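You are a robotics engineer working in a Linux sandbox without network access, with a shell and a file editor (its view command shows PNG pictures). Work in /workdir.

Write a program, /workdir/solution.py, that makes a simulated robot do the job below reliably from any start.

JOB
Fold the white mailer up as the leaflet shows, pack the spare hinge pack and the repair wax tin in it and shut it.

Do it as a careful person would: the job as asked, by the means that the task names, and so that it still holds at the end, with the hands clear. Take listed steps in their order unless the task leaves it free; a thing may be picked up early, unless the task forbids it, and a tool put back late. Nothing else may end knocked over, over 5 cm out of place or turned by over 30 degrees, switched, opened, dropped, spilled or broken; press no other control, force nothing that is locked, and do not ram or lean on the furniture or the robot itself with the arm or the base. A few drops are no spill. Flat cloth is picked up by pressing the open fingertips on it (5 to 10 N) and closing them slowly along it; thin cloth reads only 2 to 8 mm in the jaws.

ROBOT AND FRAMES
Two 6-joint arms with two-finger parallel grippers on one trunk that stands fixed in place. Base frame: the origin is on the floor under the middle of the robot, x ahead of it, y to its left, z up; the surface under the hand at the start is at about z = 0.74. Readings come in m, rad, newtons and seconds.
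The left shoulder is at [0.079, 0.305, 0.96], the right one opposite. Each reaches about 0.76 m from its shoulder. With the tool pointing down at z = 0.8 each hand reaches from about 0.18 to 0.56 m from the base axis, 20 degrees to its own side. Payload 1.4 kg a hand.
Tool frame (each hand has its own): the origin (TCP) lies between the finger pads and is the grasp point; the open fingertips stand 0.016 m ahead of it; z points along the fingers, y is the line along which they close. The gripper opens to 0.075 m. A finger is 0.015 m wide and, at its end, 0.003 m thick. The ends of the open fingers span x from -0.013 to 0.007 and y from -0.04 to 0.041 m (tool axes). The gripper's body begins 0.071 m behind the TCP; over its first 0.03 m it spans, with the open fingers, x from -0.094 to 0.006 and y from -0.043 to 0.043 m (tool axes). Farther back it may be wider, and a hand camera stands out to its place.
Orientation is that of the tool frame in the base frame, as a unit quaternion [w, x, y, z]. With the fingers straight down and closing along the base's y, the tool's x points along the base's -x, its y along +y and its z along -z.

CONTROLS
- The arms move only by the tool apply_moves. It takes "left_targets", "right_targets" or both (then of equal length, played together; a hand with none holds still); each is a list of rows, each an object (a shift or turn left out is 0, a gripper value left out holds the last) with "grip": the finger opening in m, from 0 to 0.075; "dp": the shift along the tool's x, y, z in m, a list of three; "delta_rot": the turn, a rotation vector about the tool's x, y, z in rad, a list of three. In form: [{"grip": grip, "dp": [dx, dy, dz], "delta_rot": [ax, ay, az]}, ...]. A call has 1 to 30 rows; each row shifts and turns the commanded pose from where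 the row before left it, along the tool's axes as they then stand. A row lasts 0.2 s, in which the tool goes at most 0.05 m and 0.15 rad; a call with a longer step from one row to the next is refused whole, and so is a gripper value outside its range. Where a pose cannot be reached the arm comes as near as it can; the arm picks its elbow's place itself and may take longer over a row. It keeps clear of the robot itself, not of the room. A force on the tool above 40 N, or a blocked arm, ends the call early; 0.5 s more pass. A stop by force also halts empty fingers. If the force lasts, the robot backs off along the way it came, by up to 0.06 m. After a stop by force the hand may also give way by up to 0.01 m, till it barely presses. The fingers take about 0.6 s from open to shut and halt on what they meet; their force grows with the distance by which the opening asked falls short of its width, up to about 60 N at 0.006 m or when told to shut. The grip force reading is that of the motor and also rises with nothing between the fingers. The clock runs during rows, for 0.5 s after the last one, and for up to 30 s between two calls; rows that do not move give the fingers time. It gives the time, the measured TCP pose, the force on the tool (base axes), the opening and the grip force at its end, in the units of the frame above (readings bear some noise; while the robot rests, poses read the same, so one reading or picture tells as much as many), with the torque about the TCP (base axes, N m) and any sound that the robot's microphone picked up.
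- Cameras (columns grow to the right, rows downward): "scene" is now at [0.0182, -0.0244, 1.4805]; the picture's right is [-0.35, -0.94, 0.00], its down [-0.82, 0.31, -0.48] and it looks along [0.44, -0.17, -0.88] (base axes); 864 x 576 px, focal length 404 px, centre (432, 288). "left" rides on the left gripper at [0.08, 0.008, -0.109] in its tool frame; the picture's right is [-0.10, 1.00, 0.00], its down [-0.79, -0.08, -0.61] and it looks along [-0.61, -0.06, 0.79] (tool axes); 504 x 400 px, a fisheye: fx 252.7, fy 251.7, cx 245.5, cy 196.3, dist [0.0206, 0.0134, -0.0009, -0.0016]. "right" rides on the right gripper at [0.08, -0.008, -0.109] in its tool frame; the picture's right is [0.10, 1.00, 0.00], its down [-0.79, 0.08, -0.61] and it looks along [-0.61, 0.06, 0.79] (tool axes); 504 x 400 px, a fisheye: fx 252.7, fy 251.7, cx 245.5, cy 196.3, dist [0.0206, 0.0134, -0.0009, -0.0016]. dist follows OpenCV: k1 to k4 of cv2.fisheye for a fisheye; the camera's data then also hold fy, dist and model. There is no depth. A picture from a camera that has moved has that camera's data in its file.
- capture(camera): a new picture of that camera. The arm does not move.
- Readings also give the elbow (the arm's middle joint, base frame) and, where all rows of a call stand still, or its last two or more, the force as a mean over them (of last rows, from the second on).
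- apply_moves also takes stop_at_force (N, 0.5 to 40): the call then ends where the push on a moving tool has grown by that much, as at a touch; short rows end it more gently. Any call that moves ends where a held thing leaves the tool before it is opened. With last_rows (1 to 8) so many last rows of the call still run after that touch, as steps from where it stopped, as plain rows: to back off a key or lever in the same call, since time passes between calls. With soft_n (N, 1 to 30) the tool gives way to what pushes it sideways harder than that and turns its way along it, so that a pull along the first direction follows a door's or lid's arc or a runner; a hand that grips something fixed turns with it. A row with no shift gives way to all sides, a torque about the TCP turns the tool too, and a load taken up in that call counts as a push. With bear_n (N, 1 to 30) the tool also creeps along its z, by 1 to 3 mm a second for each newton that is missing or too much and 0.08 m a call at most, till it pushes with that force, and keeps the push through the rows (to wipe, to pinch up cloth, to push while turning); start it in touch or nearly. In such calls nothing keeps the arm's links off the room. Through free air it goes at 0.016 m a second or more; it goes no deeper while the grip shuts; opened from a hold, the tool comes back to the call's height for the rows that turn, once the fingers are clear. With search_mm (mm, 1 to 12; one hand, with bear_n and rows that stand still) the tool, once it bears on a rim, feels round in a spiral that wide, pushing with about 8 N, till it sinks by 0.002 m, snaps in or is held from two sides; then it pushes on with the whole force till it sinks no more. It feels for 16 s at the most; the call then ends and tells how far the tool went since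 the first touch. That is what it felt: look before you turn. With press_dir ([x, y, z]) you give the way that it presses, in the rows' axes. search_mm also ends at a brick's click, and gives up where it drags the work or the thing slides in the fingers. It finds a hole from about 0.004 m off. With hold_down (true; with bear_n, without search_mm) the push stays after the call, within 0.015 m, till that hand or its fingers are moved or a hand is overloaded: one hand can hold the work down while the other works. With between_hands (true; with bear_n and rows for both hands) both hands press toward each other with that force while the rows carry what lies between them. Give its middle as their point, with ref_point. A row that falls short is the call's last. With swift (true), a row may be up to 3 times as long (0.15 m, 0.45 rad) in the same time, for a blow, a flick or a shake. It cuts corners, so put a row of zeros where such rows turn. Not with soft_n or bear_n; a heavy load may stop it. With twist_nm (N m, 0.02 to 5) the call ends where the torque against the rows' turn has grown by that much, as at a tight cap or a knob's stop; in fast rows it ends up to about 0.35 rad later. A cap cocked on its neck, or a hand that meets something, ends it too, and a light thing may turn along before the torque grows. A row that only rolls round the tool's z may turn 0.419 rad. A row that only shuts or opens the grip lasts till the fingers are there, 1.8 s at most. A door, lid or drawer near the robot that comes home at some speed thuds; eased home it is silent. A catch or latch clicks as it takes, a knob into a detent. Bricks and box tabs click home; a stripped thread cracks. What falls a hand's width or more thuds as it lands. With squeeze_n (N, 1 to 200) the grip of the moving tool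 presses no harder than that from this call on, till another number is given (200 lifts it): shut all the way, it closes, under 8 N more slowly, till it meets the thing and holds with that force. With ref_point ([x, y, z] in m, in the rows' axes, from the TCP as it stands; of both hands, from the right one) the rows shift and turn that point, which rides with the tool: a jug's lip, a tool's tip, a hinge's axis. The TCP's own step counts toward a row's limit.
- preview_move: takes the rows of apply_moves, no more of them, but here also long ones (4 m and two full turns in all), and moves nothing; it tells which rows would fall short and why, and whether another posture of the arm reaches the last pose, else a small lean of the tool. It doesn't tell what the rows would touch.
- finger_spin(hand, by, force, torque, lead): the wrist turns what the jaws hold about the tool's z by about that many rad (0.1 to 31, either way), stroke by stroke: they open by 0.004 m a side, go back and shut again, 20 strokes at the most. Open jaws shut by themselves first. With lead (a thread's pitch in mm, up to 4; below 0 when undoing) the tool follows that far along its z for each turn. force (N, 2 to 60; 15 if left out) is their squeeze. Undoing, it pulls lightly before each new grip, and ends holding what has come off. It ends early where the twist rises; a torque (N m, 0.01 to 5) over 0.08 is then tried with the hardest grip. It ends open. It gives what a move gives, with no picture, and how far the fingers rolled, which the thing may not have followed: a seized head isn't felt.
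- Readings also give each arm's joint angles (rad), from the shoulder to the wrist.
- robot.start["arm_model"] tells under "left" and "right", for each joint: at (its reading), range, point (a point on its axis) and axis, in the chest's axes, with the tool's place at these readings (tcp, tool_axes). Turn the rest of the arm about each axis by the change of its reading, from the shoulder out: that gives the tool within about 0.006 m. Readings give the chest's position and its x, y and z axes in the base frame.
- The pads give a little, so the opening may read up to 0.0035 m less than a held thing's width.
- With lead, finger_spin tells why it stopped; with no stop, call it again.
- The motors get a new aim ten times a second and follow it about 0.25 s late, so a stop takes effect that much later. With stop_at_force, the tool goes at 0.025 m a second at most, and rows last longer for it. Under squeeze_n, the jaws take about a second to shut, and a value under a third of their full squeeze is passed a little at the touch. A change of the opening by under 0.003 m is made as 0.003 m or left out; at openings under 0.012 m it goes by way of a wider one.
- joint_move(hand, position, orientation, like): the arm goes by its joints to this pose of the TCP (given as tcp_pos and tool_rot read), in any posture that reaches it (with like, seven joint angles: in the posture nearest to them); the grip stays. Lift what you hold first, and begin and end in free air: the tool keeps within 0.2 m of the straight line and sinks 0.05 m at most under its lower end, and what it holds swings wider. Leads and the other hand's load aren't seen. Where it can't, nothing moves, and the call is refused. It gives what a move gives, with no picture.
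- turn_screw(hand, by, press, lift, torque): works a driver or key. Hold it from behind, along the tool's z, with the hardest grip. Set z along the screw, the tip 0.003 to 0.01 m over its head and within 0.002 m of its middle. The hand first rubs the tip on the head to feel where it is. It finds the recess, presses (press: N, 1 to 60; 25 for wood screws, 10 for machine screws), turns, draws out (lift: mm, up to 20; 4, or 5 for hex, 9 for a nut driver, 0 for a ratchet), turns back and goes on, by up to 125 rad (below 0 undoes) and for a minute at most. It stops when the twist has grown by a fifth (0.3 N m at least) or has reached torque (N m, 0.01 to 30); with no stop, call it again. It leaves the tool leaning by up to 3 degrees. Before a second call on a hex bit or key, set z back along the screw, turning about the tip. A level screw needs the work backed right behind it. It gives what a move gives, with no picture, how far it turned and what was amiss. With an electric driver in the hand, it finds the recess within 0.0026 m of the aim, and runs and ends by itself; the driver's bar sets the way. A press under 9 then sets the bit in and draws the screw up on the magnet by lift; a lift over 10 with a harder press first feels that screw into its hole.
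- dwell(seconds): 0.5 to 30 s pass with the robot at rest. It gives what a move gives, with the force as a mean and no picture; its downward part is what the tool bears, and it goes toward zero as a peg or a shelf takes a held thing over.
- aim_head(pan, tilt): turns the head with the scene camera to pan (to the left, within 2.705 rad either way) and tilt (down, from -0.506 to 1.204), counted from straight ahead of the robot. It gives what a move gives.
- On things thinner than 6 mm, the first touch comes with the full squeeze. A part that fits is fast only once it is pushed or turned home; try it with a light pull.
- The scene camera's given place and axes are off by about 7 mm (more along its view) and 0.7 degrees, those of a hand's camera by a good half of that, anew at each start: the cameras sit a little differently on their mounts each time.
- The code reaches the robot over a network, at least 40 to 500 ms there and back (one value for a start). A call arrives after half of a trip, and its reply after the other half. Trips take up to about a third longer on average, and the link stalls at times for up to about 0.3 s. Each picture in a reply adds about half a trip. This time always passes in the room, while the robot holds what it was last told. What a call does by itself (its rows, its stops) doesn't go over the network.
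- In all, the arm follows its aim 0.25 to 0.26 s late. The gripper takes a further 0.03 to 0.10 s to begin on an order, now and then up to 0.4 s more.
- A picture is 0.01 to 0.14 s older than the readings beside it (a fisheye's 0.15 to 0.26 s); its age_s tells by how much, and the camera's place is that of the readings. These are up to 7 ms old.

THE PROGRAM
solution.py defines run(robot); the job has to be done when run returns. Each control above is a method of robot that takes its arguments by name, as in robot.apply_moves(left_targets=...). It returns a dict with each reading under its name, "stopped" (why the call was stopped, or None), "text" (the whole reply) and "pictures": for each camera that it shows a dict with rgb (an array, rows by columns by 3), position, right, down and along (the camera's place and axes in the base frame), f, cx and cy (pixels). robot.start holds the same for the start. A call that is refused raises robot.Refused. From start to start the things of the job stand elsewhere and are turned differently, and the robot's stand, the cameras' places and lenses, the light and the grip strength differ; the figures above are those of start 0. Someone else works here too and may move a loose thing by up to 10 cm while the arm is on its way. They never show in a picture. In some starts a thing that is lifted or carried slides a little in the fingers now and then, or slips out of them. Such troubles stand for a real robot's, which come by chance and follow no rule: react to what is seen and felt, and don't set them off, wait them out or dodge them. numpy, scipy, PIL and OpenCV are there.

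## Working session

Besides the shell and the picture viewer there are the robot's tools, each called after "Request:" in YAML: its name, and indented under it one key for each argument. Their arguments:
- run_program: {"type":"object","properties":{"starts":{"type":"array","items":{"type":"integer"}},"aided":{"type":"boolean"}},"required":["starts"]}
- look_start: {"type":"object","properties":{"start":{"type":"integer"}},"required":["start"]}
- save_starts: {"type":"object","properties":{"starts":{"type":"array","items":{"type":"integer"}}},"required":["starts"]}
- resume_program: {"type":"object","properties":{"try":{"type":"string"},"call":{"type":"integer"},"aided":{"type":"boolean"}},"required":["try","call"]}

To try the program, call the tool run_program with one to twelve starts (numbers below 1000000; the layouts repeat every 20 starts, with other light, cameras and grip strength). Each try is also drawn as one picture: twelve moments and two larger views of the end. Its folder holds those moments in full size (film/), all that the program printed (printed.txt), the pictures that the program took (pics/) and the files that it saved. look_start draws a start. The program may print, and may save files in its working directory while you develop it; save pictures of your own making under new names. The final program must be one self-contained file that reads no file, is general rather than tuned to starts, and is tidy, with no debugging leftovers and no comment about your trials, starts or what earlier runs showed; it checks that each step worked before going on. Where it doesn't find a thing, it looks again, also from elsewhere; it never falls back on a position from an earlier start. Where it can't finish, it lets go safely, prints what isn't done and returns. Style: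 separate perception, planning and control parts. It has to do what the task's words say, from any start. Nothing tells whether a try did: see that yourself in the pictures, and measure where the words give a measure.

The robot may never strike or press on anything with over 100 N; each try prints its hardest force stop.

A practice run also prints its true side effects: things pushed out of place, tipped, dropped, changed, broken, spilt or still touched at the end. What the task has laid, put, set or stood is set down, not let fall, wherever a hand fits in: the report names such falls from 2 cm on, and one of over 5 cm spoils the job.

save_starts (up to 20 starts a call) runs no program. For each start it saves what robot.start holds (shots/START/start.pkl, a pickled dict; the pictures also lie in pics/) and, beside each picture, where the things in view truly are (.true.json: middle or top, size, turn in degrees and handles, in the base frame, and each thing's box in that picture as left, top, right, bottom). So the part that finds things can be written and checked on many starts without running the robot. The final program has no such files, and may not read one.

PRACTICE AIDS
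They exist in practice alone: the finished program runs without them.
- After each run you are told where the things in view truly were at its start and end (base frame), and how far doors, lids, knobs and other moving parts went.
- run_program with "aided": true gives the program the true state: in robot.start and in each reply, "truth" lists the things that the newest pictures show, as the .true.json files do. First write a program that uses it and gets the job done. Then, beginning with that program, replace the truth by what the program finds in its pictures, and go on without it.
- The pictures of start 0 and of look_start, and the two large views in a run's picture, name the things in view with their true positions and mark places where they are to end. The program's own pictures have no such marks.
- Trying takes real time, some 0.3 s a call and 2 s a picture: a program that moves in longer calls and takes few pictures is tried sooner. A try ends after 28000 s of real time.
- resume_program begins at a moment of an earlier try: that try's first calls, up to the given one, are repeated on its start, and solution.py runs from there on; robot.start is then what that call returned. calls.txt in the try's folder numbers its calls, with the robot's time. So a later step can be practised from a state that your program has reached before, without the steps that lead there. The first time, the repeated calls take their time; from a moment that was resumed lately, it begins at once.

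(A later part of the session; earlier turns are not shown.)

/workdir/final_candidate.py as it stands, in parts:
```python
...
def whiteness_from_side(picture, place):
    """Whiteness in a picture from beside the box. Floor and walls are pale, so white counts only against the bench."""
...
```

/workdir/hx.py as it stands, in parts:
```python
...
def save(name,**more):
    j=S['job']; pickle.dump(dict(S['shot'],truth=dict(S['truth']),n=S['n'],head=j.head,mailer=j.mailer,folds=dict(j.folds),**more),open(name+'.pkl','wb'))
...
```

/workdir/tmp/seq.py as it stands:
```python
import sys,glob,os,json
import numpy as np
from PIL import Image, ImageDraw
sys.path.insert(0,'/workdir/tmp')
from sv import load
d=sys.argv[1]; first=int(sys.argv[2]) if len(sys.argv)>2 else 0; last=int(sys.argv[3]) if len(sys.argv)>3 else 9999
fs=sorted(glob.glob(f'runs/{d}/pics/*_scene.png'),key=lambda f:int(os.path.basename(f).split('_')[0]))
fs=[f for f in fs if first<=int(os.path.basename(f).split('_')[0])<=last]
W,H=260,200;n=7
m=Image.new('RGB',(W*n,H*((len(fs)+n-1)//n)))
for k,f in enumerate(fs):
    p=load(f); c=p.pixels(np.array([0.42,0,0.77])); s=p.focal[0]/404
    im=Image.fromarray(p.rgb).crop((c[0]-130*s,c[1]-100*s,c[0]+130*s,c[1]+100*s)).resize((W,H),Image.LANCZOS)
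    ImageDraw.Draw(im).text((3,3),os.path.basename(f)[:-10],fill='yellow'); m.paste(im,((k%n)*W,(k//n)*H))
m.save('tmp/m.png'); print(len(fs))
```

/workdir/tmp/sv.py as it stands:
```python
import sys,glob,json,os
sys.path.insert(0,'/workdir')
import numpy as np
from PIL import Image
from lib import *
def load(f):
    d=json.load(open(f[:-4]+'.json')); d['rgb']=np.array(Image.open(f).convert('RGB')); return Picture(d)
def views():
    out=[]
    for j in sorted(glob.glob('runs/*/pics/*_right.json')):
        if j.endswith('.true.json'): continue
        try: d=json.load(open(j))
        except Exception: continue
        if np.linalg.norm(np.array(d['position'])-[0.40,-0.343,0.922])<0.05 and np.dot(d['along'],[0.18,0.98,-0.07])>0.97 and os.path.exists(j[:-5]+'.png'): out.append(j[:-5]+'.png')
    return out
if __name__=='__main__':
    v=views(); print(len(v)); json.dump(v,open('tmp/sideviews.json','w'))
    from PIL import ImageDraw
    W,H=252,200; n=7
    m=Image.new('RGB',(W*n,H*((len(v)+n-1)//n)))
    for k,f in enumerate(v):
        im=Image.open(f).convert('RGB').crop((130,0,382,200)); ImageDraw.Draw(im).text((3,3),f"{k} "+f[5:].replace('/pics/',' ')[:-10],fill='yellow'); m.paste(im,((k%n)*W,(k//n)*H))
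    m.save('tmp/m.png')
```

```bash
cd /workdir; cut -c1-170 runs/091_start38/trace.txt | tail -70; cp lib.py solution.py
```

```text
754 r partly 4
      756 m0 l[137,-26,115] m[5,-5,-2] P[0,0,0] F[0,0,0] w8.7 g0 
      757 m1 l[105,-12,76] m[1,1,1] P[0,0,0] F[1,0,2] w8.7 g0 
      758 m2 l[105,-14,68] m[6,-1,0] P[0,0,-3] F[3,-1,8] w9.0 g0 
      759 m3 l[106,-14,67] m[7,-2,-1] P[0,0,-8] F[3,0,13] w9.0 g1 
      760 m4 l[106,-15,65] m[7,-3,-3] P[0,0,-16] F[5,-2,23] w9.3 g4 
      762 m0 r[-7,53,238] m[3,-5,-2] P[0,0,0] F[2,-6,-1] w72.2 g0 
        765 r[-8,22,223] m[2,-5,-2] P[0,0,0] F[-3,7,2] w71.9 g0 
        767 r[-10,-13,207] m[0,2,0] P[-1,-2,-1] F[5,-5,0] w71.9 g0 
        768 r[-11,-48,180] m[-1,0,2] P[-1,-1,-2] F[-3,5,3] w43.5 g0 
        770 r[-12,-66,149] m[-2,-2,-1] P[-1,2,-3] F[5,-7,1] w53.6 g1 
        771 r[-11,-68,132] m[-1,1,2] P[-1,3,-4] F[-2,2,3] w56.8 g2 
        772 r[-10,-69,115] m[0,-2,0] P[-1,4,-4] F[-2,0,3] w57.1 g1 
        773 r[-10,-59,104] m[0,3,-1] P[-1,4,-3] F[-2,0,2] w54.2 g1 
        774 r[-10,-54,96] m[0,1,-1] P[-1,4,-3] F[-3,0,2] w51.3 g1 
        775 r[-11,-55,87] m[-1,1,0] P[-1,4,-2] F[1,-4,5] w51.3 g1 
        776 r[-11,-56,80] m[-1,1,1] P[-1,4,-2] F[0,-4,3] w54.5 g2 
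        777 r[-10,-56,71] m[0,3,0] P[-1,3,-2] F[-1,-4,4] w57.7 g1 
      778 m2 r[-6,-23,105] m[4,3,-2] P[0,0,-3] F[0,2,-2] w69.9 g1 
      779 m3 r[-6,-30,84] m[4,1,-6] P[0,0,-4] F[3,-2,2] w69.9 g1 
   see 390,6,-87(-0,-4,0) m0 L85? T98?
      790 m0 r[192,19,160] m[2,-1,0] P[0,0,0] F[-1,-4,0] w72.8 g0 
   side L83 T104 {'lid': 82, 'tuck': 96}
795 r press_lid
      797 m0 r[-9,-35,118] m[1,-2,-3] P[0,0,0] F[3,-3,0] w72.8 g0 T96 lt94 li86 @390,10,741,-87
      799 m1 r[-11,-33,88] m[-1,0,-1] P[0,0,0] F[0,1,2] w72.8 g0 T96 lt94 li86 @390,10,741,-87
      801 m2 r[-10,-36,75] m[0,-3,-5] P[0,0,-3] F[0,1,3] w72.8 g0 L87 T92 lt94 li86 @390,10,741,-87
      803 m3 r[-10,-37,75] m[0,-3,-6] P[0,0,-4] F[-1,1,4] w73.1 g0 L88 T92 lt94 li86 @390,10,741,-87
      805 m4 r[-10,-36,68] m[0,-2,-1] P[0,0,-5] F[2,-4,5] w72.8 g0 L91 T88 lt94 li86 @390,10,741,-87
      807 m5 r[-9,-37,66] m[1,-3,1] P[0,0,-12] F[0,-1,17] w72.8 g0 L91 T88 lt94 li86 @390,10,741,-87
      809 m6 r[-10,-36,68] m[0,-1,3] P[0,0,0] F[2,-3,8] w72.5 g0 L92 T88 lt94 li86 @390,10,741,-87
      back 811 r[21,-41,156] m[-3,2,5] P[0,0,0] F[0,-1,-2] w72.8 g0 L92 T88 lt94 li86 @390,10,741,-87
   see 390,5,-87(-0,-5,0) m0 L61? T108?
      818 m0 r[189,20,161] m[-1,0,1] P[0,0,0] F[-2,-5,-1] w72.8 g0 L92 T88 lt94 li86 @390,10,741,-87
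      back 821 r[254,18,222] m[-2,3,0] P[0,0,0] F[-3,-4,-2] w72.8 g0 lt94 li86 @390,10,741,-87
   side L90 T75 {'lid': 92, 'tuck': 88}
END 825 t1773  @390,10,741,-87
```

```bash
cd /workdir; cp lib.py solution.py; rm -f final_candidate.py; python -m pyflakes solution.py 2>&1 | head; awk 'length>120' solution.py | wc -l; wc -l solution.py; grep -n "open(\|pickle\|truth\|import " solution.py
```

```text
python3.13: No module named pyflakes
0
1853 solution.py
6:import re
7:from contextlib import ExitStack, contextmanager
8:from dataclasses import dataclass, field, replace
9:from functools import partial
11:import cv2
12:import numpy as np
13:from scipy.ndimage import gaussian_filter, map_coordinates
```

Request:
run_program:
  starts: [110,111,112,113,114,115,116,117,118,119]
  aided: false

```text
start 110: the program ran to its end; ended at 1703 s after 748 calls; force stops 0; side effects: none; picture: runs/092_start110/film.png
truly, at the start (base frame, m): white mailer middle [0.377, -0.113, 0.741], turned -81.0 degrees; spare hinge pack middle [0.267, 0.236, 0.75], turned -94.0 degrees; white mailer inside top [0.381, -0.112, 0.743], turned -81.0 degrees; repair wax tin middle [0.395, -0.543, 0.749], turned -162.0 degrees; white mailer left front ear middle [0.259, 0.005, 0.741], turned to -0.0 degrees (shut 90.0, open 0.0); white mailer left outer wall middle [0.354, 0.026, 0.741], turned to 0.0 degrees (shut 90.0, open 0.0); white mailer left wall top middle [0.349, 0.062, 0.741], turned to 0.0 degrees (shut 90.0, open 0.0); white mailer right front ear middle [0.302, -0.262, 0.741], turned to -0.0 degrees (shut 90.0, open 0.0); white mailer left inner wall middle [0.343, 0.097, 0.741], turned to 0.0 degrees (shut 90.0, open 0.0); white mailer front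 wall middle [0.279, -0.129, 0.741], turned to 0.0 degrees (shut 90.0, open 0.0); white mailer right outer wall middle [0.399, -0.252, 0.741], turned to 0.0 degrees (shut 90.0, open 0.0); white mailer right wall top middle [0.405, -0.288, 0.741], turned to 0.0 degrees (shut 90.0, open 0.0); white mailer right inner wall middle [0.411, -0.322, 0.741], turned to 0.0 degrees (shut 90.0, open 0.0); white mailer left back ear middle [0.452, 0.036, 0.741], turned to 0.0 degrees (shut 90.0, open 0.0); white mailer right back ear middle [0.495, -0.231, 0.741], turned to 0.0 degrees (shut 90.0, open 0.0); white mailer back wall middle [0.475, -0.097, 0.741], turned to -0.0 degrees (shut 90.0, open 0.0)
truly, at the end (base frame, m): white mailer middle [0.39, 0.0, 0.741], turned -90.0 degrees; spare hinge pack middle [0.392, 0.038, 0.753], turned -179.0 degrees
truly, parts that move: white mailer left front ear turns from 90 (shut) to 0 (open) degrees: -0 at the start, -52.8 to 170.5 on the way, 89.6 at the end; white mailer left outer wall turns from 90 (shut) to 0 (open) degrees: 0 at the start, -0.2 to 90.4 on the way, 89.6 at the end; white mailer left wall top turns from 90 (shut) to 0 (open) degrees: 0 at the start, -0.4 to 99.5 on the way, 94.2 at the end; white mailer right front ear turns from 90 (shut) to 0 (open) degrees: -0 at the start, -53.2 to 171.5 on the way, 89.6 at the end; white mailer left inner wall turns from 90 (shut) to 0 (open) degrees: 0 at the start, -0.1 to 103.8 on the way, 85.2 at the end; white mailer front wall turns from 90 (shut) to 0 (open) degrees: 0 at the start, 0 to 154 on the way, 89.8 at the end; white mailer right outer wall turns from 90 (shut) to 0 (open) degrees: 0 at the start, -6.7 to 90.5 on the way, 89.6 at the end; white mailer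 right wall top turns from 90 (shut) to 0 (open) degrees: 0 at the start, 0 to 99.1 on the way, 90.1 at the end
The mailer is folded, packed and shut.

start 111: the program ran to its end; ended at 1572 s after 709 calls; force stops 0; side effects: none; picture: runs/092_start111/film.png
truly, at the start (base frame, m): white mailer middle [0.395, 0.06, 0.741], turned -97.0 degrees; spare hinge pack middle [0.352, 0.373, 0.75], turned -128.0 degrees; white mailer inside top [0.399, 0.06, 0.743], turned -97.0 degrees; repair wax tin middle [0.491, -0.223, 0.749], turned -63.0 degrees; white mailer left front ear middle [0.315, 0.207, 0.741], turned to -0.0 degrees (shut 90.0, open 0.0); white mailer left wall top middle [0.418, 0.236, 0.741], turned to 0.0 degrees (shut 90.0, open 0.0); white mailer left outer wall middle [0.413, 0.2, 0.741], turned to 0.0 degrees (shut 90.0, open 0.0); white mailer left inner wall middle [0.422, 0.271, 0.741], turned to 0.0 degrees (shut 90.0, open 0.0); white mailer front wall middle [0.297, 0.073, 0.741], turned to 0.0 degrees (shut 90.0, open 0.0); white mailer left back ear middle [0.509, 0.181, 0.741], turned to 0.0 degrees (shut 90.0, open 0.0); white mailer back wall middle [0.493, 0.048, 0.741], turned to -0.0 degrees (shut 90.0, open 0.0); white mailer right inner wall middle [0.367, -0.15, 0.741], turned to 0.0 degrees (shut 90.0, open 0.0); white mailer right front ear middle [0.28, -0.061, 0.741], turned to -0.0 degrees (shut 90.0, open 0.0); white mailer left lid wing middle [0.606, 0.155, 0.741], turned to 0.0 degrees (shut 90.0, open 0.0); white mailer right wall top middle [0.372, -0.115, 0.741], turned to 0.0 degrees (shut 90.0, open 0.0); white mailer right outer wall middle [0.376, -0.079, 0.741], turned to 0.0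 degrees (shut 90.0, open 0.0)
truly, at the end (base frame, m): white mailer middle [0.394, 0.0, 0.741], turned -88.0 degrees; spare hinge pack middle [0.393, 0.041, 0.753], turned -177.0 degrees
truly, parts that move: white mailer left front ear turns from 90 (shut) to 0 (open) degrees: -0 at the start, -47.7 to 170 on the way, 89.6 at the end; white mailer left wall top turns from 90 (shut) to 0 (open) degrees: 0 at the start, -0.4 to 98.9 on the way, 93.6 at the end; white mailer left outer wall turns from 90 (shut) to 0 (open) degrees: 0 at the start, -0.3 to 90.4 on the way, 89.6 at the end; white mailer left inner wall turns from 90 (shut) to 0 (open) degrees: 0 at the start, 0 to 107.6 on the way, 85.8 at the end; white mailer front wall turns from 90 (shut) to 0 (open) degrees: 0 at the start, 0 to 152.4 on the way, 89.4 at the end; white mailer left back ear turns from 90 (shut) to 0 (open) degrees: 0 at the start, -28.6 to 172 on the way, 89.6 at the end; white mailer back wall turns from 90 (shut) to 0 (open) degrees: -0 at the start, -0 to 149 on the way, 90.5 at the end; white mailer right inner wall turns from 90 (shut) to 0 (open) degrees: 0 at the start, 0 to 107.5 on the way, 89.4 at the end
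The mailer is folded, packed and shut.

start 112: the program ran to its end; ended at 1539 s after 719 calls; force stops 0; side effects: none; picture: runs/092_start112/film.png
truly, at the start (base frame, m): white mailer middle [0.355, 0.054, 0.741], turned -63.0 degrees; spare hinge pack middle [0.229, 0.362, 0.75], turned 115.0 degrees; white mailer inside top [0.358, 0.056, 0.743], turned -63.0 degrees; repair wax tin middle [0.442, -0.303, 0.749], turned 129.0 degrees; white mailer left back ear middle [0.38, 0.218, 0.741], turned to 0.0 degrees (shut 90.0, open 0.0); white mailer left outer wall middle [0.29, 0.179, 0.741], turned to 0.0 degrees (shut 90.0, open 0.0); white mailer left wall top middle [0.274, 0.211, 0.741], turned to 0.0 degrees (shut 90.0, open 0.0); white mailer left inner wall middle [0.258, 0.242, 0.741], turned to 0.0 degrees (shut 90.0, open 0.0); white mailer left lid wing middle [0.475, 0.252, 0.741], turned to 0.0 degrees (shut 90.0, open 0.0); white mailer back wall middle [0.443, 0.099, 0.741], turned to -0.0 degrees (shut 90.0, open 0.0); white mailer right front ear middle [0.33, -0.111, 0.741], turned to -0.0 degrees (shut 90.0, open 0.0); white mailer left front ear middle [0.206, 0.129, 0.741], turned to -0.0 degrees (shut 90.0, open 0.0); white mailer front wall middle [0.267, 0.008, 0.741], turned to 0.0 degrees (shut 90.0, open 0.0); white mailer lid middle [0.529, 0.144, 0.741], turned to 0.0 degrees (shut 90.0, open 0.0); white mailer right outer wall middle [0.419, -0.072, 0.741], turned to 0.0 degrees (shut 90.0, open 0.0); white mailer right wall top middle [0.436, -0.104, 0.741], turned to 0.0 degrees (shut 90.0, open 0.0)
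truly, at the end (base frame, m): white mailer middle [0.394, 0.0, 0.741], turned -88.0 degrees; spare hinge pack middle [0.399, 0.041, 0.753], turned -177.0 degrees; white mailer left wall top middle [0.389, 0.105, 0.807], turned to 90.3 degrees (shut 90.0, open 0.0)
truly, parts that move: white mailer left back ear turns from 90 (shut) to 0 (open) degrees: 0 at the start, -26.4 to 172 on the way, 89.6 at the end; white mailer left outer wall turns from 90 (shut) to 0 (open) degrees: 0 at the start, -0.3 to 90.4 on the way, 89.6 at the end; white mailer left wall top turns from 90 (shut) to 0 (open) degrees: 0 at the start, -0.4 to 98.7 on the way, 90.3 at the end; white mailer left inner wall turns from 90 (shut) to 0 (open) degrees: 0 at the start, 0 to 103.6 on the way, 89 at the end; white mailer left lid wing turns from 90 (shut) to 0 (open) degrees: 0 at the start, 0 to 168.8 on the way, 90.4 at the end; white mailer back wall turns from 90 (shut) to 0 (open) degrees: -0 at the start, -0 to 148.2 on the way, 91 at the end; white mailer right front ear turns from 90 (shut) to 0 (open) degrees: -0 at the start, -69.2 to 170.6 on the way, 89.6 at the end; white mailer left front ear turns from 90 (shut) to 0 (open) degrees: -0 at the start, -69.2 to 171.9 on the way, 89.6 at the end
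The mailer is folded, packed and shut.

start 113: the program ran to its end; ended at 1765 s after 800 calls; force stops 0; side effects: none; picture: runs/092_start113/film.png
truly, at the start (base frame, m): white mailer middle [0.469, -0.043, 0.741], turned 52.0 degrees; spare hinge pack middle [0.49, 0.465, 0.75], turned 46.0 degrees; white mailer inside top [0.466, -0.04, 0.743], turned 52.0 degrees; repair wax tin middle [0.55, -0.351, 0.749], turned -79.0 degrees; white mailer left inner wall middle [0.338, -0.21, 0.741], turned to 0.0 degrees (shut 90.0, open 0.0); white mailer left wall top middle [0.36, -0.182, 0.741], turned to 0.0 degrees (shut 90.0, open 0.0); white mailer left front ear middle [0.463, -0.209, 0.741], turned to -0.0 degrees (shut 90.0, open 0.0); white mailer right lid wing middle [0.388, 0.175, 0.741], turned to 0.0 degrees (shut 90.0, open 0.0); white mailer tuck flap middle [0.241, 0.136, 0.741], turned to -0.0 degrees (shut 90.0, open 0.0); white mailer left outer wall middle [0.382, -0.154, 0.741], turned to 0.0 degrees (shut 90.0, open 0.0)
truly, at the end (base frame, m): white mailer middle [0.39, -0.001, 0.741], turned -91.0 degrees; spare hinge pack middle [0.392, 0.041, 0.753], turned -1.0 degrees
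truly, parts that move: white mailer left inner wall turns from 90 (shut) to 0 (open) degrees: 0 at the start, 0 to 101.9 on the way, 85.2 at the end; white mailer left wall top turns from 90 (shut) to 0 (open) degrees: 0 at the start, -0.4 to 98.8 on the way, 94.2 at the end; white mailer left front ear turns from 90 (shut) to 0 (open) degrees: -0 at the start, -55.8 to 171 on the way, 89.6 at the end; white mailer right lid wing turns from 90 (shut) to 0 (open) degrees: 0 at the start, 0 to 170.7 on the way, 92.8 at the end; white mailer tuck flap turns from 90 (shut) to 0 (open) degrees: -0 at the start, -0.2 to 112.5 on the way, 88.5 at the end; white mailer left outer wall turns from 90 (shut) to 0 (open) degrees: 0 at the start, -0.9 to 90.4 on the way, 89.6 at the end; white mailer left back ear turns from 90 (shut) to 0 (open) degrees: 0 at the start, -28.1 to 172 on the way, 89.6 at the end; white mailer front wall turns from 90 (shut) to 0 (open) degrees: 0 at the start, 0 to 154.8 on the way, 89.3 at the end
The mailer is folded, packed and shut.

start 114: the program ran to its end; ended at 1947 s after 931 calls; force stops 0; side effects: none; picture: runs/092_start114/film.png
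truly, at the start (base frame, m): white mailer middle [0.422, -0.21, 0.741], turned 33.0 degrees; spare hinge pack middle [0.293, 0.168, 0.75], turned 178.0 degrees; white mailer inside top [0.42, -0.207, 0.743], turned 33.0 degrees; repair wax tin middle [0.321, -0.449, 0.749], turned 129.0 degrees; white mailer left wall top middle [0.273, -0.306, 0.741], turned to 0.0 degrees (shut 90.0, open 0.0); white mailer left inner wall middle [0.243, -0.325, 0.741], turned to 0.0 degrees (shut 90.0, open 0.0); white mailer left outer wall middle [0.303, -0.286, 0.741], turned to 0.0 degrees (shut 90.0, open 0.0); white mailer left front ear middle [0.361, -0.365, 0.741], turned to -0.0 degrees (shut 90.0, open 0.0); white mailer left back ear middle [0.256, -0.201, 0.741], turned to 0.0 degrees (shut 90.0, open 0.0); white mailer lid middle [0.316, -0.045, 0.741], turned to 0.0 degrees (shut 90.0, open 0.0); white mailer tuck flap middle [0.265, 0.034, 0.741], turned to -0.0 degrees (shut 90.0, open 0.0); white mailer left lid wing middle [0.213, -0.109, 0.741], turned to 0.0 degrees (shut 90.0, open 0.0); white mailer back wall middle [0.368, -0.127, 0.741], turned to -0.0 degrees (shut 90.0, open 0.0); white mailer front wall middle [0.475, -0.293, 0.741], turned to 0.0 degrees (shut 90.0, open 0.0); white mailer right lid wing middle [0.417, 0.022, 0.741], turned to 0.0 degrees (shut 90.0, open 0.0); white mailer right back ear middle [0.483, -0.055, 0.741], turned to 0.0 degrees (shut 90.0, open 0.0)
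truly, at the end (base frame, m): white mailer middle [0.386, -0.007, 0.741], turned -91.0 degrees; spare hinge pack middle [0.387, 0.032, 0.753], turned 178.0 degrees; white mailer right wall top middle [0.384, -0.112, 0.807], turned to 89.7 degrees (shut 90.0, open 0.0); white mailer right outer wall middle [0.384, -0.115, 0.774], turned to 89.6 degrees (shut 90.0, open 0.0)
truly, parts that move: white mailer left wall top turns from 90 (shut) to 0 (open) degrees: 0 at the start, -0.4 to 98.6 on the way, 93.1 at the end; white mailer left inner wall turns from 90 (shut) to 0 (open) degrees: 0 at the start, 0 to 107.9 on the way, 86.3 at the end; white mailer left outer wall turns from 90 (shut) to 0 (open) degrees: 0 at the start, -0.2 to 90.4 on the way, 89.6 at the end; white mailer left front ear turns from 90 (shut) to 0 (open) degrees: -0 at the start, -58.1 to 170 on the way, 89.6 at the end; white mailer left back ear turns from 90 (shut) to 0 (open) degrees: 0 at the start, -25 to 172 on the way, 89.6 at the end; white mailer lid turns from 90 (shut) to 0 (open) degrees: 0 at the start, -3.7 to 91.2 on the way, 91.1 at the end; white mailer tuck flap turns from 90 (shut) to 0 (open) degrees: -0 at the start, -1.4 to 113.1 on the way, 88.5 at the end; white mailer left lid wing turns from 90 (shut) to 0 (open) degrees: 0 at the start, 0 to 168 on the way, 89.2 at the end
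a move was cut short: stopped in row 4 (right hand): the held thing left the tool; the commanded pose is now the measured one
The mailer is folded, packed and shut.

start 115: the program ran to its end; ended at 2192 s after 908 calls; force stops 0; side effects: none; picture: runs/092_start115/film.png
truly, at the start (base frame, m): white mailer middle [0.412, -0.143, 0.741], turned -120.0 degrees; spare hinge pack middle [0.57, 0.234, 0.75], turned -9.0 degrees; white mailer inside top [0.415, -0.145, 0.743], turned -120.0 degrees; repair wax tin middle [0.539, -0.463, 0.749], turned 162.0 degrees; white mailer right inner wall middle [0.306, -0.326, 0.741], turned to 0.0 degrees (shut 90.0, open 0.0); white mailer right wall top middle [0.324, -0.296, 0.741], turned to 0.0 degrees (shut 90.0, open 0.0); white mailer right outer wall middle [0.342, -0.265, 0.741], turned to 0.0 degrees (shut 90.0, open 0.0); white mailer right back ear middle [0.429, -0.308, 0.741], turned to 0.0 degrees (shut 90.0, open 0.0); white mailer right front ear middle [0.26, -0.211, 0.741], turned to -0.0 degrees (shut 90.0, open 0.0); white mailer right lid wing middle [0.523, -0.347, 0.741], turned to 0.0 degrees (shut 90.0, open 0.0)
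truly, at the end (base frame, m): white mailer middle [0.411, -0.009, 0.741], turned -78.0 degrees; spare hinge pack middle [0.407, 0.031, 0.753], turned 11.0 degrees; repair wax tin middle [0.425, -0.048, 0.752], turned -179.0 degrees; white mailer right lid wing middle [0.427, -0.105, 0.822], turned to 90.2 degrees (shut 90.0, open 0.0); white mailer right wall top middle [0.432, -0.112, 0.807], turned to 90.3 degrees (shut 90.0, open 0.0)
truly, parts that move: white mailer right inner wall turns from 90 (shut) to 0 (open) degrees: 0 at the start, 0 to 102.7 on the way, 89 at the end; white mailer right wall top turns from 90 (shut) to 0 (open) degrees: 0 at the start, 0 to 98.7 on the way, 90.3 at the end; white mailer right outer wall turns from 90 (shut) to 0 (open) degrees: 0 at the start, -6.3 to 90.4 on the way, 89.6 at the end; white mailer right back ear turns from 90 (shut) to 0 (open) degrees: 0 at the start, -30.4 to 169.1 on the way, 89.6 at the end; white mailer right front ear turns from 90 (shut) to 0 (open) degrees: -0 at the start, -54.5 to 172 on the way, 89.6 at the end; white mailer right lid wing turns from 90 (shut) to 0 (open) degrees: 0 at the start, 0 to 167.2 on the way, 90.2 at the end; white mailer front wall turns from 90 (shut) to 0 (open) degrees: 0 at the start, 0 to 154.2 on the way, 90.8 at the end; white mailer back wall turns from 90 (shut) to 0 (open) degrees: -0 at the start, -0 to 149.2 on the way, 91 at the end
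the right hand is held back by 16 mm
Not done, from shutting the lid on: the lid doesn't stay shut

start 116: the program ran to its end; ended at 1861 s after 897 calls; force stops 0; side effects: none; picture: runs/092_start116/film.png
truly, at the start (base frame, m): white mailer middle [0.445, -0.268, 0.741], turned 9.0 degrees; spare hinge pack middle [0.372, 0.167, 0.75], turned 140.0 degrees; white mailer inside top [0.444, -0.264, 0.743], turned 9.0 degrees; repair wax tin middle [0.437, -0.516, 0.749], turned 80.0 degrees; white mailer left lid wing middle [0.293, -0.093, 0.741], turned to 0.0 degrees (shut 90.0, open 0.0); white mailer tuck flap middle [0.398, 0.018, 0.741], turned to -0.0 degrees (shut 90.0, open 0.0); white mailer lid middle [0.413, -0.075, 0.741], turned to 0.0 degrees (shut 90.0, open 0.0); white mailer left back ear middle [0.296, -0.194, 0.741], turned to 0.0 degrees (shut 90.0, open 0.0); white mailer back wall middle [0.429, -0.171, 0.741], turned to -0.0 degrees (shut 90.0, open 0.0); white mailer left front ear middle [0.328, -0.387, 0.741], turned to -0.0 degrees (shut 90.0, open 0.0); white mailer right lid wing middle [0.533, -0.054, 0.741], turned to 0.0 degrees (shut 90.0, open 0.0); white mailer left inner wall middle [0.236, -0.303, 0.741], turned to 0.0 degrees (shut 90.0, open 0.0); white mailer left outer wall middle [0.306, -0.291, 0.741], turned to 0.0 degrees (shut 90.0, open 0.0); white mailer left wall top middle [0.27, -0.297, 0.741], turned to 0.0 degrees (shut 90.0, open 0.0); white mailer right back ear middle [0.562, -0.15, 0.741], turned to 0.0 degrees (shut 90.0, open 0.0); white mailer front wall middle [0.461, -0.366, 0.741], turned to 0.0 degrees (shut 90.0, open 0.0)
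truly, at the end (base frame, m): white mailer middle [0.385, 0.004, 0.741], turned -90.0 degrees; spare hinge pack middle [0.389, 0.044, 0.753], turned 180.0 degrees; white mailer left wall top middle [0.385, 0.109, 0.806], turned to 94.1 degrees (shut 90.0, open 0.0); white mailer right wall top middle [0.384, -0.102, 0.807], turned to 89.3 degrees (shut 90.0, open 0.0)
truly, parts that move: white mailer left lid wing turns from 90 (shut) to 0 (open) degrees: 0 at the start, 0 to 168.6 on the way, 89.1 at the end; white mailer tuck flap turns from 90 (shut) to 0 (open) degrees: -0 at the start, -0.1 to 110.6 on the way, 88.1 at the end; white mailer lid turns from 90 (shut) to 0 (open) degrees: 0 at the start, -3.2 to 91.5 on the way, 91.5 at the end; white mailer left back ear turns from 90 (shut) to 0 (open) degrees: 0 at the start, -28.7 to 172 on the way, 89.6 at the end; white mailer back wall turns from 90 (shut) to 0 (open) degrees: -0 at the start, -0 to 149.1 on the way, 90.6 at the end; white mailer left front ear turns from 90 (shut) to 0 (open) degrees: -0 at the start, -39.8 to 170.6 on the way, 89.6 at the end; white mailer right lid wing turns from 90 (shut) to 0 (open) degrees: 0 at the start, 0 to 169 on the way, 89.4 at the end; white mailer left inner wall turns from 90 (shut) to 0 (open) degrees: 0 at the start, 0 to 103.1 on the way, 85.3 at the end
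the right hand is held back by 10 mm
The mailer is folded, packed and shut.

start 117: the program ran to its end; ended at 1753 s after 853 calls; force stops 0; side effects: none; picture: runs/092_start117/film.png
truly, at the start (base frame, m): white mailer middle [0.276, -0.03, 0.741], turned -110.0 degrees; spare hinge pack middle [0.236, 0.277, 0.75], turned -169.0 degrees; white mailer inside top [0.28, -0.032, 0.743], turned -110.0 degrees; repair wax tin middle [0.329, -0.445, 0.749], turned -57.0 degrees; white mailer left outer wall middle [0.324, 0.102, 0.741], turned to 0.0 degrees (shut 90.0, open 0.0); white mailer left wall top middle [0.336, 0.136, 0.741], turned to 0.0 degrees (shut 90.0, open 0.0); white mailer right lid wing middle [0.42, -0.212, 0.741], turned to 0.0 degrees (shut 90.0, open 0.0); white mailer left back ear middle [0.414, 0.063, 0.741], turned to 0.0 degrees (shut 90.0, open 0.0); white mailer right back ear middle [0.322, -0.191, 0.741], turned to 0.0 degrees (shut 90.0, open 0.0); white mailer left inner wall middle [0.348, 0.169, 0.741], turned to 0.0 degrees (shut 90.0, open 0.0); white mailer left front ear middle [0.23, 0.13, 0.741], turned to -0.0 degrees (shut 90.0, open 0.0); white mailer back wall middle [0.369, -0.064, 0.741], turned to -0.0 degrees (shut 90.0, open 0.0); white mailer front wall middle [0.183, 0.003, 0.741], turned to 0.0 degrees (shut 90.0, open 0.0); white mailer right wall top middle [0.215, -0.197, 0.741], turned to 0.0 degrees (shut 90.0, open 0.0); white mailer right inner wall middle [0.203, -0.23, 0.741], turned to 0.0 degrees (shut 90.0, open 0.0); white mailer right outer wall middle [0.228, -0.163, 0.741], turned to 0.0 degrees (shut 90.0, open 0.0)
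truly, at the end (base frame, m): white mailer middle [0.39, -0.006, 0.741], turned -89.0 degrees; spare hinge pack middle [0.389, 0.032, 0.753], turned -179.0 degrees; white mailer right wall top middle [0.392, -0.111, 0.807], turned to 90.3 degrees (shut 90.0, open 0.0)
truly, parts that move: white mailer left outer wall turns from 90 (shut) to 0 (open) degrees: 0 at the start, -0.4 to 90.4 on the way, 89.6 at the end; white mailer left wall top turns from 90 (shut) to 0 (open) degrees: 0 at the start, -0.4 to 99.1 on the way, 93 at the end; white mailer right lid wing turns from 90 (shut) to 0 (open) degrees: 0 at the start, 0 to 167.4 on the way, 89.1 at the end; white mailer left back ear turns from 90 (shut) to 0 (open) degrees: 0 at the start, -30.2 to 172 on the way, 89.6 at the end; white mailer right back ear turns from 90 (shut) to 0 (open) degrees: 0 at the start, -31 to 172 on the way, 89.6 at the end; white mailer left inner wall turns from 90 (shut) to 0 (open) degrees: 0 at the start, 0 to 107.2 on the way, 86.4 at the end; white mailer left front ear turns from 90 (shut) to 0 (open) degrees: -0 at the start, -75.1 to 171.3 on the way, 89.6 at the end; white mailer back wall turns from 90 (shut) to 0 (open) degrees: -0 at the start, -0 to 149.3 on the way, 90.6 at the end
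a move was cut short: stopped in row 3 (right hand): the arm was blocked (hand on something outside); the commanded pose is now the measured one
The mailer is folded, packed and shut.

start 118: the program ran to its end; ended at 1562 s after 759 calls; force stops 0; side effects: none; picture: runs/092_start118/film.png
truly, at the start (base frame, m): white mailer middle [0.373, -0.054, 0.741], turned -112.0 degrees; spare hinge pack middle [0.419, 0.353, 0.75], turned -174.0 degrees; white mailer inside top [0.377, -0.056, 0.743], turned -112.0 degrees; repair wax tin middle [0.286, -0.386, 0.749], turned 161.0 degrees; white mailer right outer wall middle [0.32, -0.185, 0.741], turned to 0.0 degrees (shut 90.0, open 0.0); white mailer right front ear middle [0.231, -0.142, 0.741], turned to -0.0 degrees (shut 90.0, open 0.0); white mailer right wall top middle [0.306, -0.218, 0.741], turned to 0.0 degrees (shut 90.0, open 0.0); white mailer right inner wall middle [0.293, -0.251, 0.741], turned to 0.0 degrees (shut 90.0, open 0.0); white mailer front wall middle [0.282, -0.017, 0.741], turned to 0.0 degrees (shut 90.0, open 0.0); white mailer right back ear middle [0.412, -0.216, 0.741], turned to 0.0 degrees (shut 90.0, open 0.0); white mailer back wall middle [0.465, -0.092, 0.741], turned to -0.0 degrees (shut 90.0, open 0.0); white mailer right lid wing middle [0.51, -0.242, 0.741], turned to 0.0 degrees (shut 90.0, open 0.0); white mailer left front ear middle [0.334, 0.108, 0.741], turned to -0.0 degrees (shut 90.0, open 0.0); white mailer left outer wall middle [0.426, 0.076, 0.741], turned to 0.0 degrees (shut 90.0, open 0.0); white mailer lid middle [0.555, -0.129, 0.741], turned to -0.0 degrees (shut 90.0, open 0.0); white mailer left back ear middle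 [0.515, 0.033, 0.741], turned to 0.0 degrees (shut 90.0, open 0.0)
truly, at the end (base frame, m): spare hinge pack middle [0.39, 0.042, 0.753], turned -178.0 degrees; white mailer left wall top middle [0.384, 0.108, 0.806], turned to 93.0 degrees (shut 90.0, open 0.0)
truly, parts that move: white mailer right outer wall turns from 90 (shut) to 0 (open) degrees: 0 at the start, -5.6 to 90.4 on the way, 89.6 at the end; white mailer right front ear turns from 90 (shut) to 0 (open) degrees: -0 at the start, -68.1 to 170.8 on the way, 89.6 at the end; white mailer right wall top turns from 90 (shut) to 0 (open) degrees: 0 at the start, 0 to 99.2 on the way, 90.3 at the end; white mailer right inner wall turns from 90 (shut) to 0 (open) degrees: 0 at the start, 0 to 107.1 on the way, 89 at the end; white mailer front wall turns from 90 (shut) to 0 (open) degrees: 0 at the start, 0 to 158.6 on the way, 89.4 at the end; white mailer right back ear turns from 90 (shut) to 0 (open) degrees: 0 at the start, -26.6 to 169.8 on the way, 89.6 at the end; white mailer back wall turns from 90 (shut) to 0 (open) degrees: -0 at the start, -0 to 148 on the way, 91 at the end; white mailer right lid wing turns from 90 (shut) to 0 (open) degrees: 0 at the start, 0 to 167 on the way, 89.1 at the end
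The mailer is folded, packed and shut.

start 119: the program ran to its end; ended at 1794 s after 778 calls; force stops 0; side effects: none; picture: runs/092_start119/film.png
truly, at the start (base frame, m): white mailer middle [0.5, 0.026, 0.741], turned -152.0 degrees; spare hinge pack middle [0.38, 0.516, 0.75], turned -134.0 degrees; white mailer inside top [0.501, 0.023, 0.743], turned -152.0 degrees; repair wax tin middle [0.349, -0.179, 0.749], turned -159.0 degrees; white mailer front wall middle [0.454, 0.114, 0.741], turned to 0.0 degrees (shut 90.0, open 0.0); white mailer right front ear middle [0.335, 0.051, 0.741], turned to -0.0 degrees (shut 90.0, open 0.0); white mailer left front ear middle [0.574, 0.175, 0.741], turned to -0.0 degrees (shut 90.0, open 0.0); white mailer right outer wall middle [0.375, -0.039, 0.741], turned to 0.0 degrees (shut 90.0, open 0.0); white mailer right wall top middle [0.343, -0.056, 0.741], turned to 0.0 degrees (shut 90.0, open 0.0); white mailer right lid wing middle [0.484, -0.205, 0.741], turned to 0.0 degrees (shut 90.0, open 0.0); white mailer right inner wall middle [0.311, -0.072, 0.741], turned to 0.0 degrees (shut 90.0, open 0.0); white mailer left outer wall middle [0.625, 0.092, 0.741], turned to 0.0 degrees (shut 90.0, open 0.0); white mailer right back ear middle [0.425, -0.123, 0.741], turned to 0.0 degrees (shut 90.0, open 0.0); white mailer left wall top middle [0.656, 0.108, 0.741], turned to 0.0 degrees (shut 90.0, open 0.0); white mailer back wall middle [0.545, -0.062, 0.741], turned to -0.0 degrees (shut 90.0, open 0.0); white mailer left inner wall middle [0.688, 0.125, 0.741], turned to 0.0 degrees (shut 90.0, open 0.0)
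truly, at the end (base frame, m): white mailer middle [0.387, -0.004, 0.741], turned -87.0 degrees; spare hinge pack middle [0.387, 0.034, 0.753], turned -177.0 degrees; white mailer left wall top middle [0.381, 0.101, 0.806], turned to 92.9 degrees (shut 90.0, open 0.0); white mailer right wall top middle [0.392, -0.109, 0.807], turned to 88.5 degrees (shut 90.0, open 0.0)
truly, parts that move: white mailer front wall turns from 90 (shut) to 0 (open) degrees: 0 at the start, 0 to 158.2 on the way, 89.7 at the end; white mailer right front ear turns from 90 (shut) to 0 (open) degrees: -0 at the start, -68 to 169.7 on the way, 89.6 at the end; white mailer left front ear turns from 90 (shut) to 0 (open) degrees: -0 at the start, -67.9 to 171.9 on the way, 89.6 at the end; white mailer right outer wall turns from 90 (shut) to 0 (open) degrees: 0 at the start, -6.5 to 90.4 on the way, 89.6 at the end; white mailer right wall top turns from 90 (shut) to 0 (open) degrees: 0 at the start, 0 to 98.1 on the way, 88.5 at the end; white mailer right lid wing turns from 90 (shut) to 0 (open) degrees: 0 at the start, 0 to 170.4 on the way, 90.5 at the end; white mailer right inner wall turns from 90 (shut) to 0 (open) degrees: 0 at the start, 0 to 109.6 on the way, 90.8 at the end; white mailer left outer wall turns from 90 (shut) to 0 (open) degrees: 0 at the start, 0 to 90.4 on the way, 89.6 at the end
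The mailer is folded, packed and shut.
```

```bash
cd /workdir; ls runs/092_start115/pics | grep png | tail -14; python tmp/seq.py 092_start115 560 999; cp tmp/m.png tmp/m1.png; python - <<'E'
from PIL import Image, ImageDraw
import glob,os
d='runs/092_start115/pics'
key=lambda f:int(os.path.basename(f).split('_')[0])
fs=sorted(glob.glob(d+'/*_right.png'),key=key)[-4:]; sc=sorted(glob.glob(d+'/*_scene.png'),key=key)[-4:]
m=Image.new('RGB',(480*4,480+440))
for k,(f,s) in enumerate(zip(fs,sc)):
    im=Image.open(f).crop((140,0,400,260)).resize((480,480),Image.LANCZOS); ImageDraw.Draw(im).text((3,3),os.path.basename(f),fill='yellow'); m.paste(im,(k*480,0))
    im=Image.open(s).crop((370,190,490,300)).resize((480,440),Image.LANCZOS); m.paste(im,(k*480,480))
m.save('tmp/m.png')
E
```

```text
655_right.png
670_scene.png
671_scene.png
712_scene.png
750_scene.png
772_scene.png
817_scene.png
820_right.png
855_scene.png
858_right.png
903_scene.png
906_right.png
949_scene.png
952_right.png
17
```

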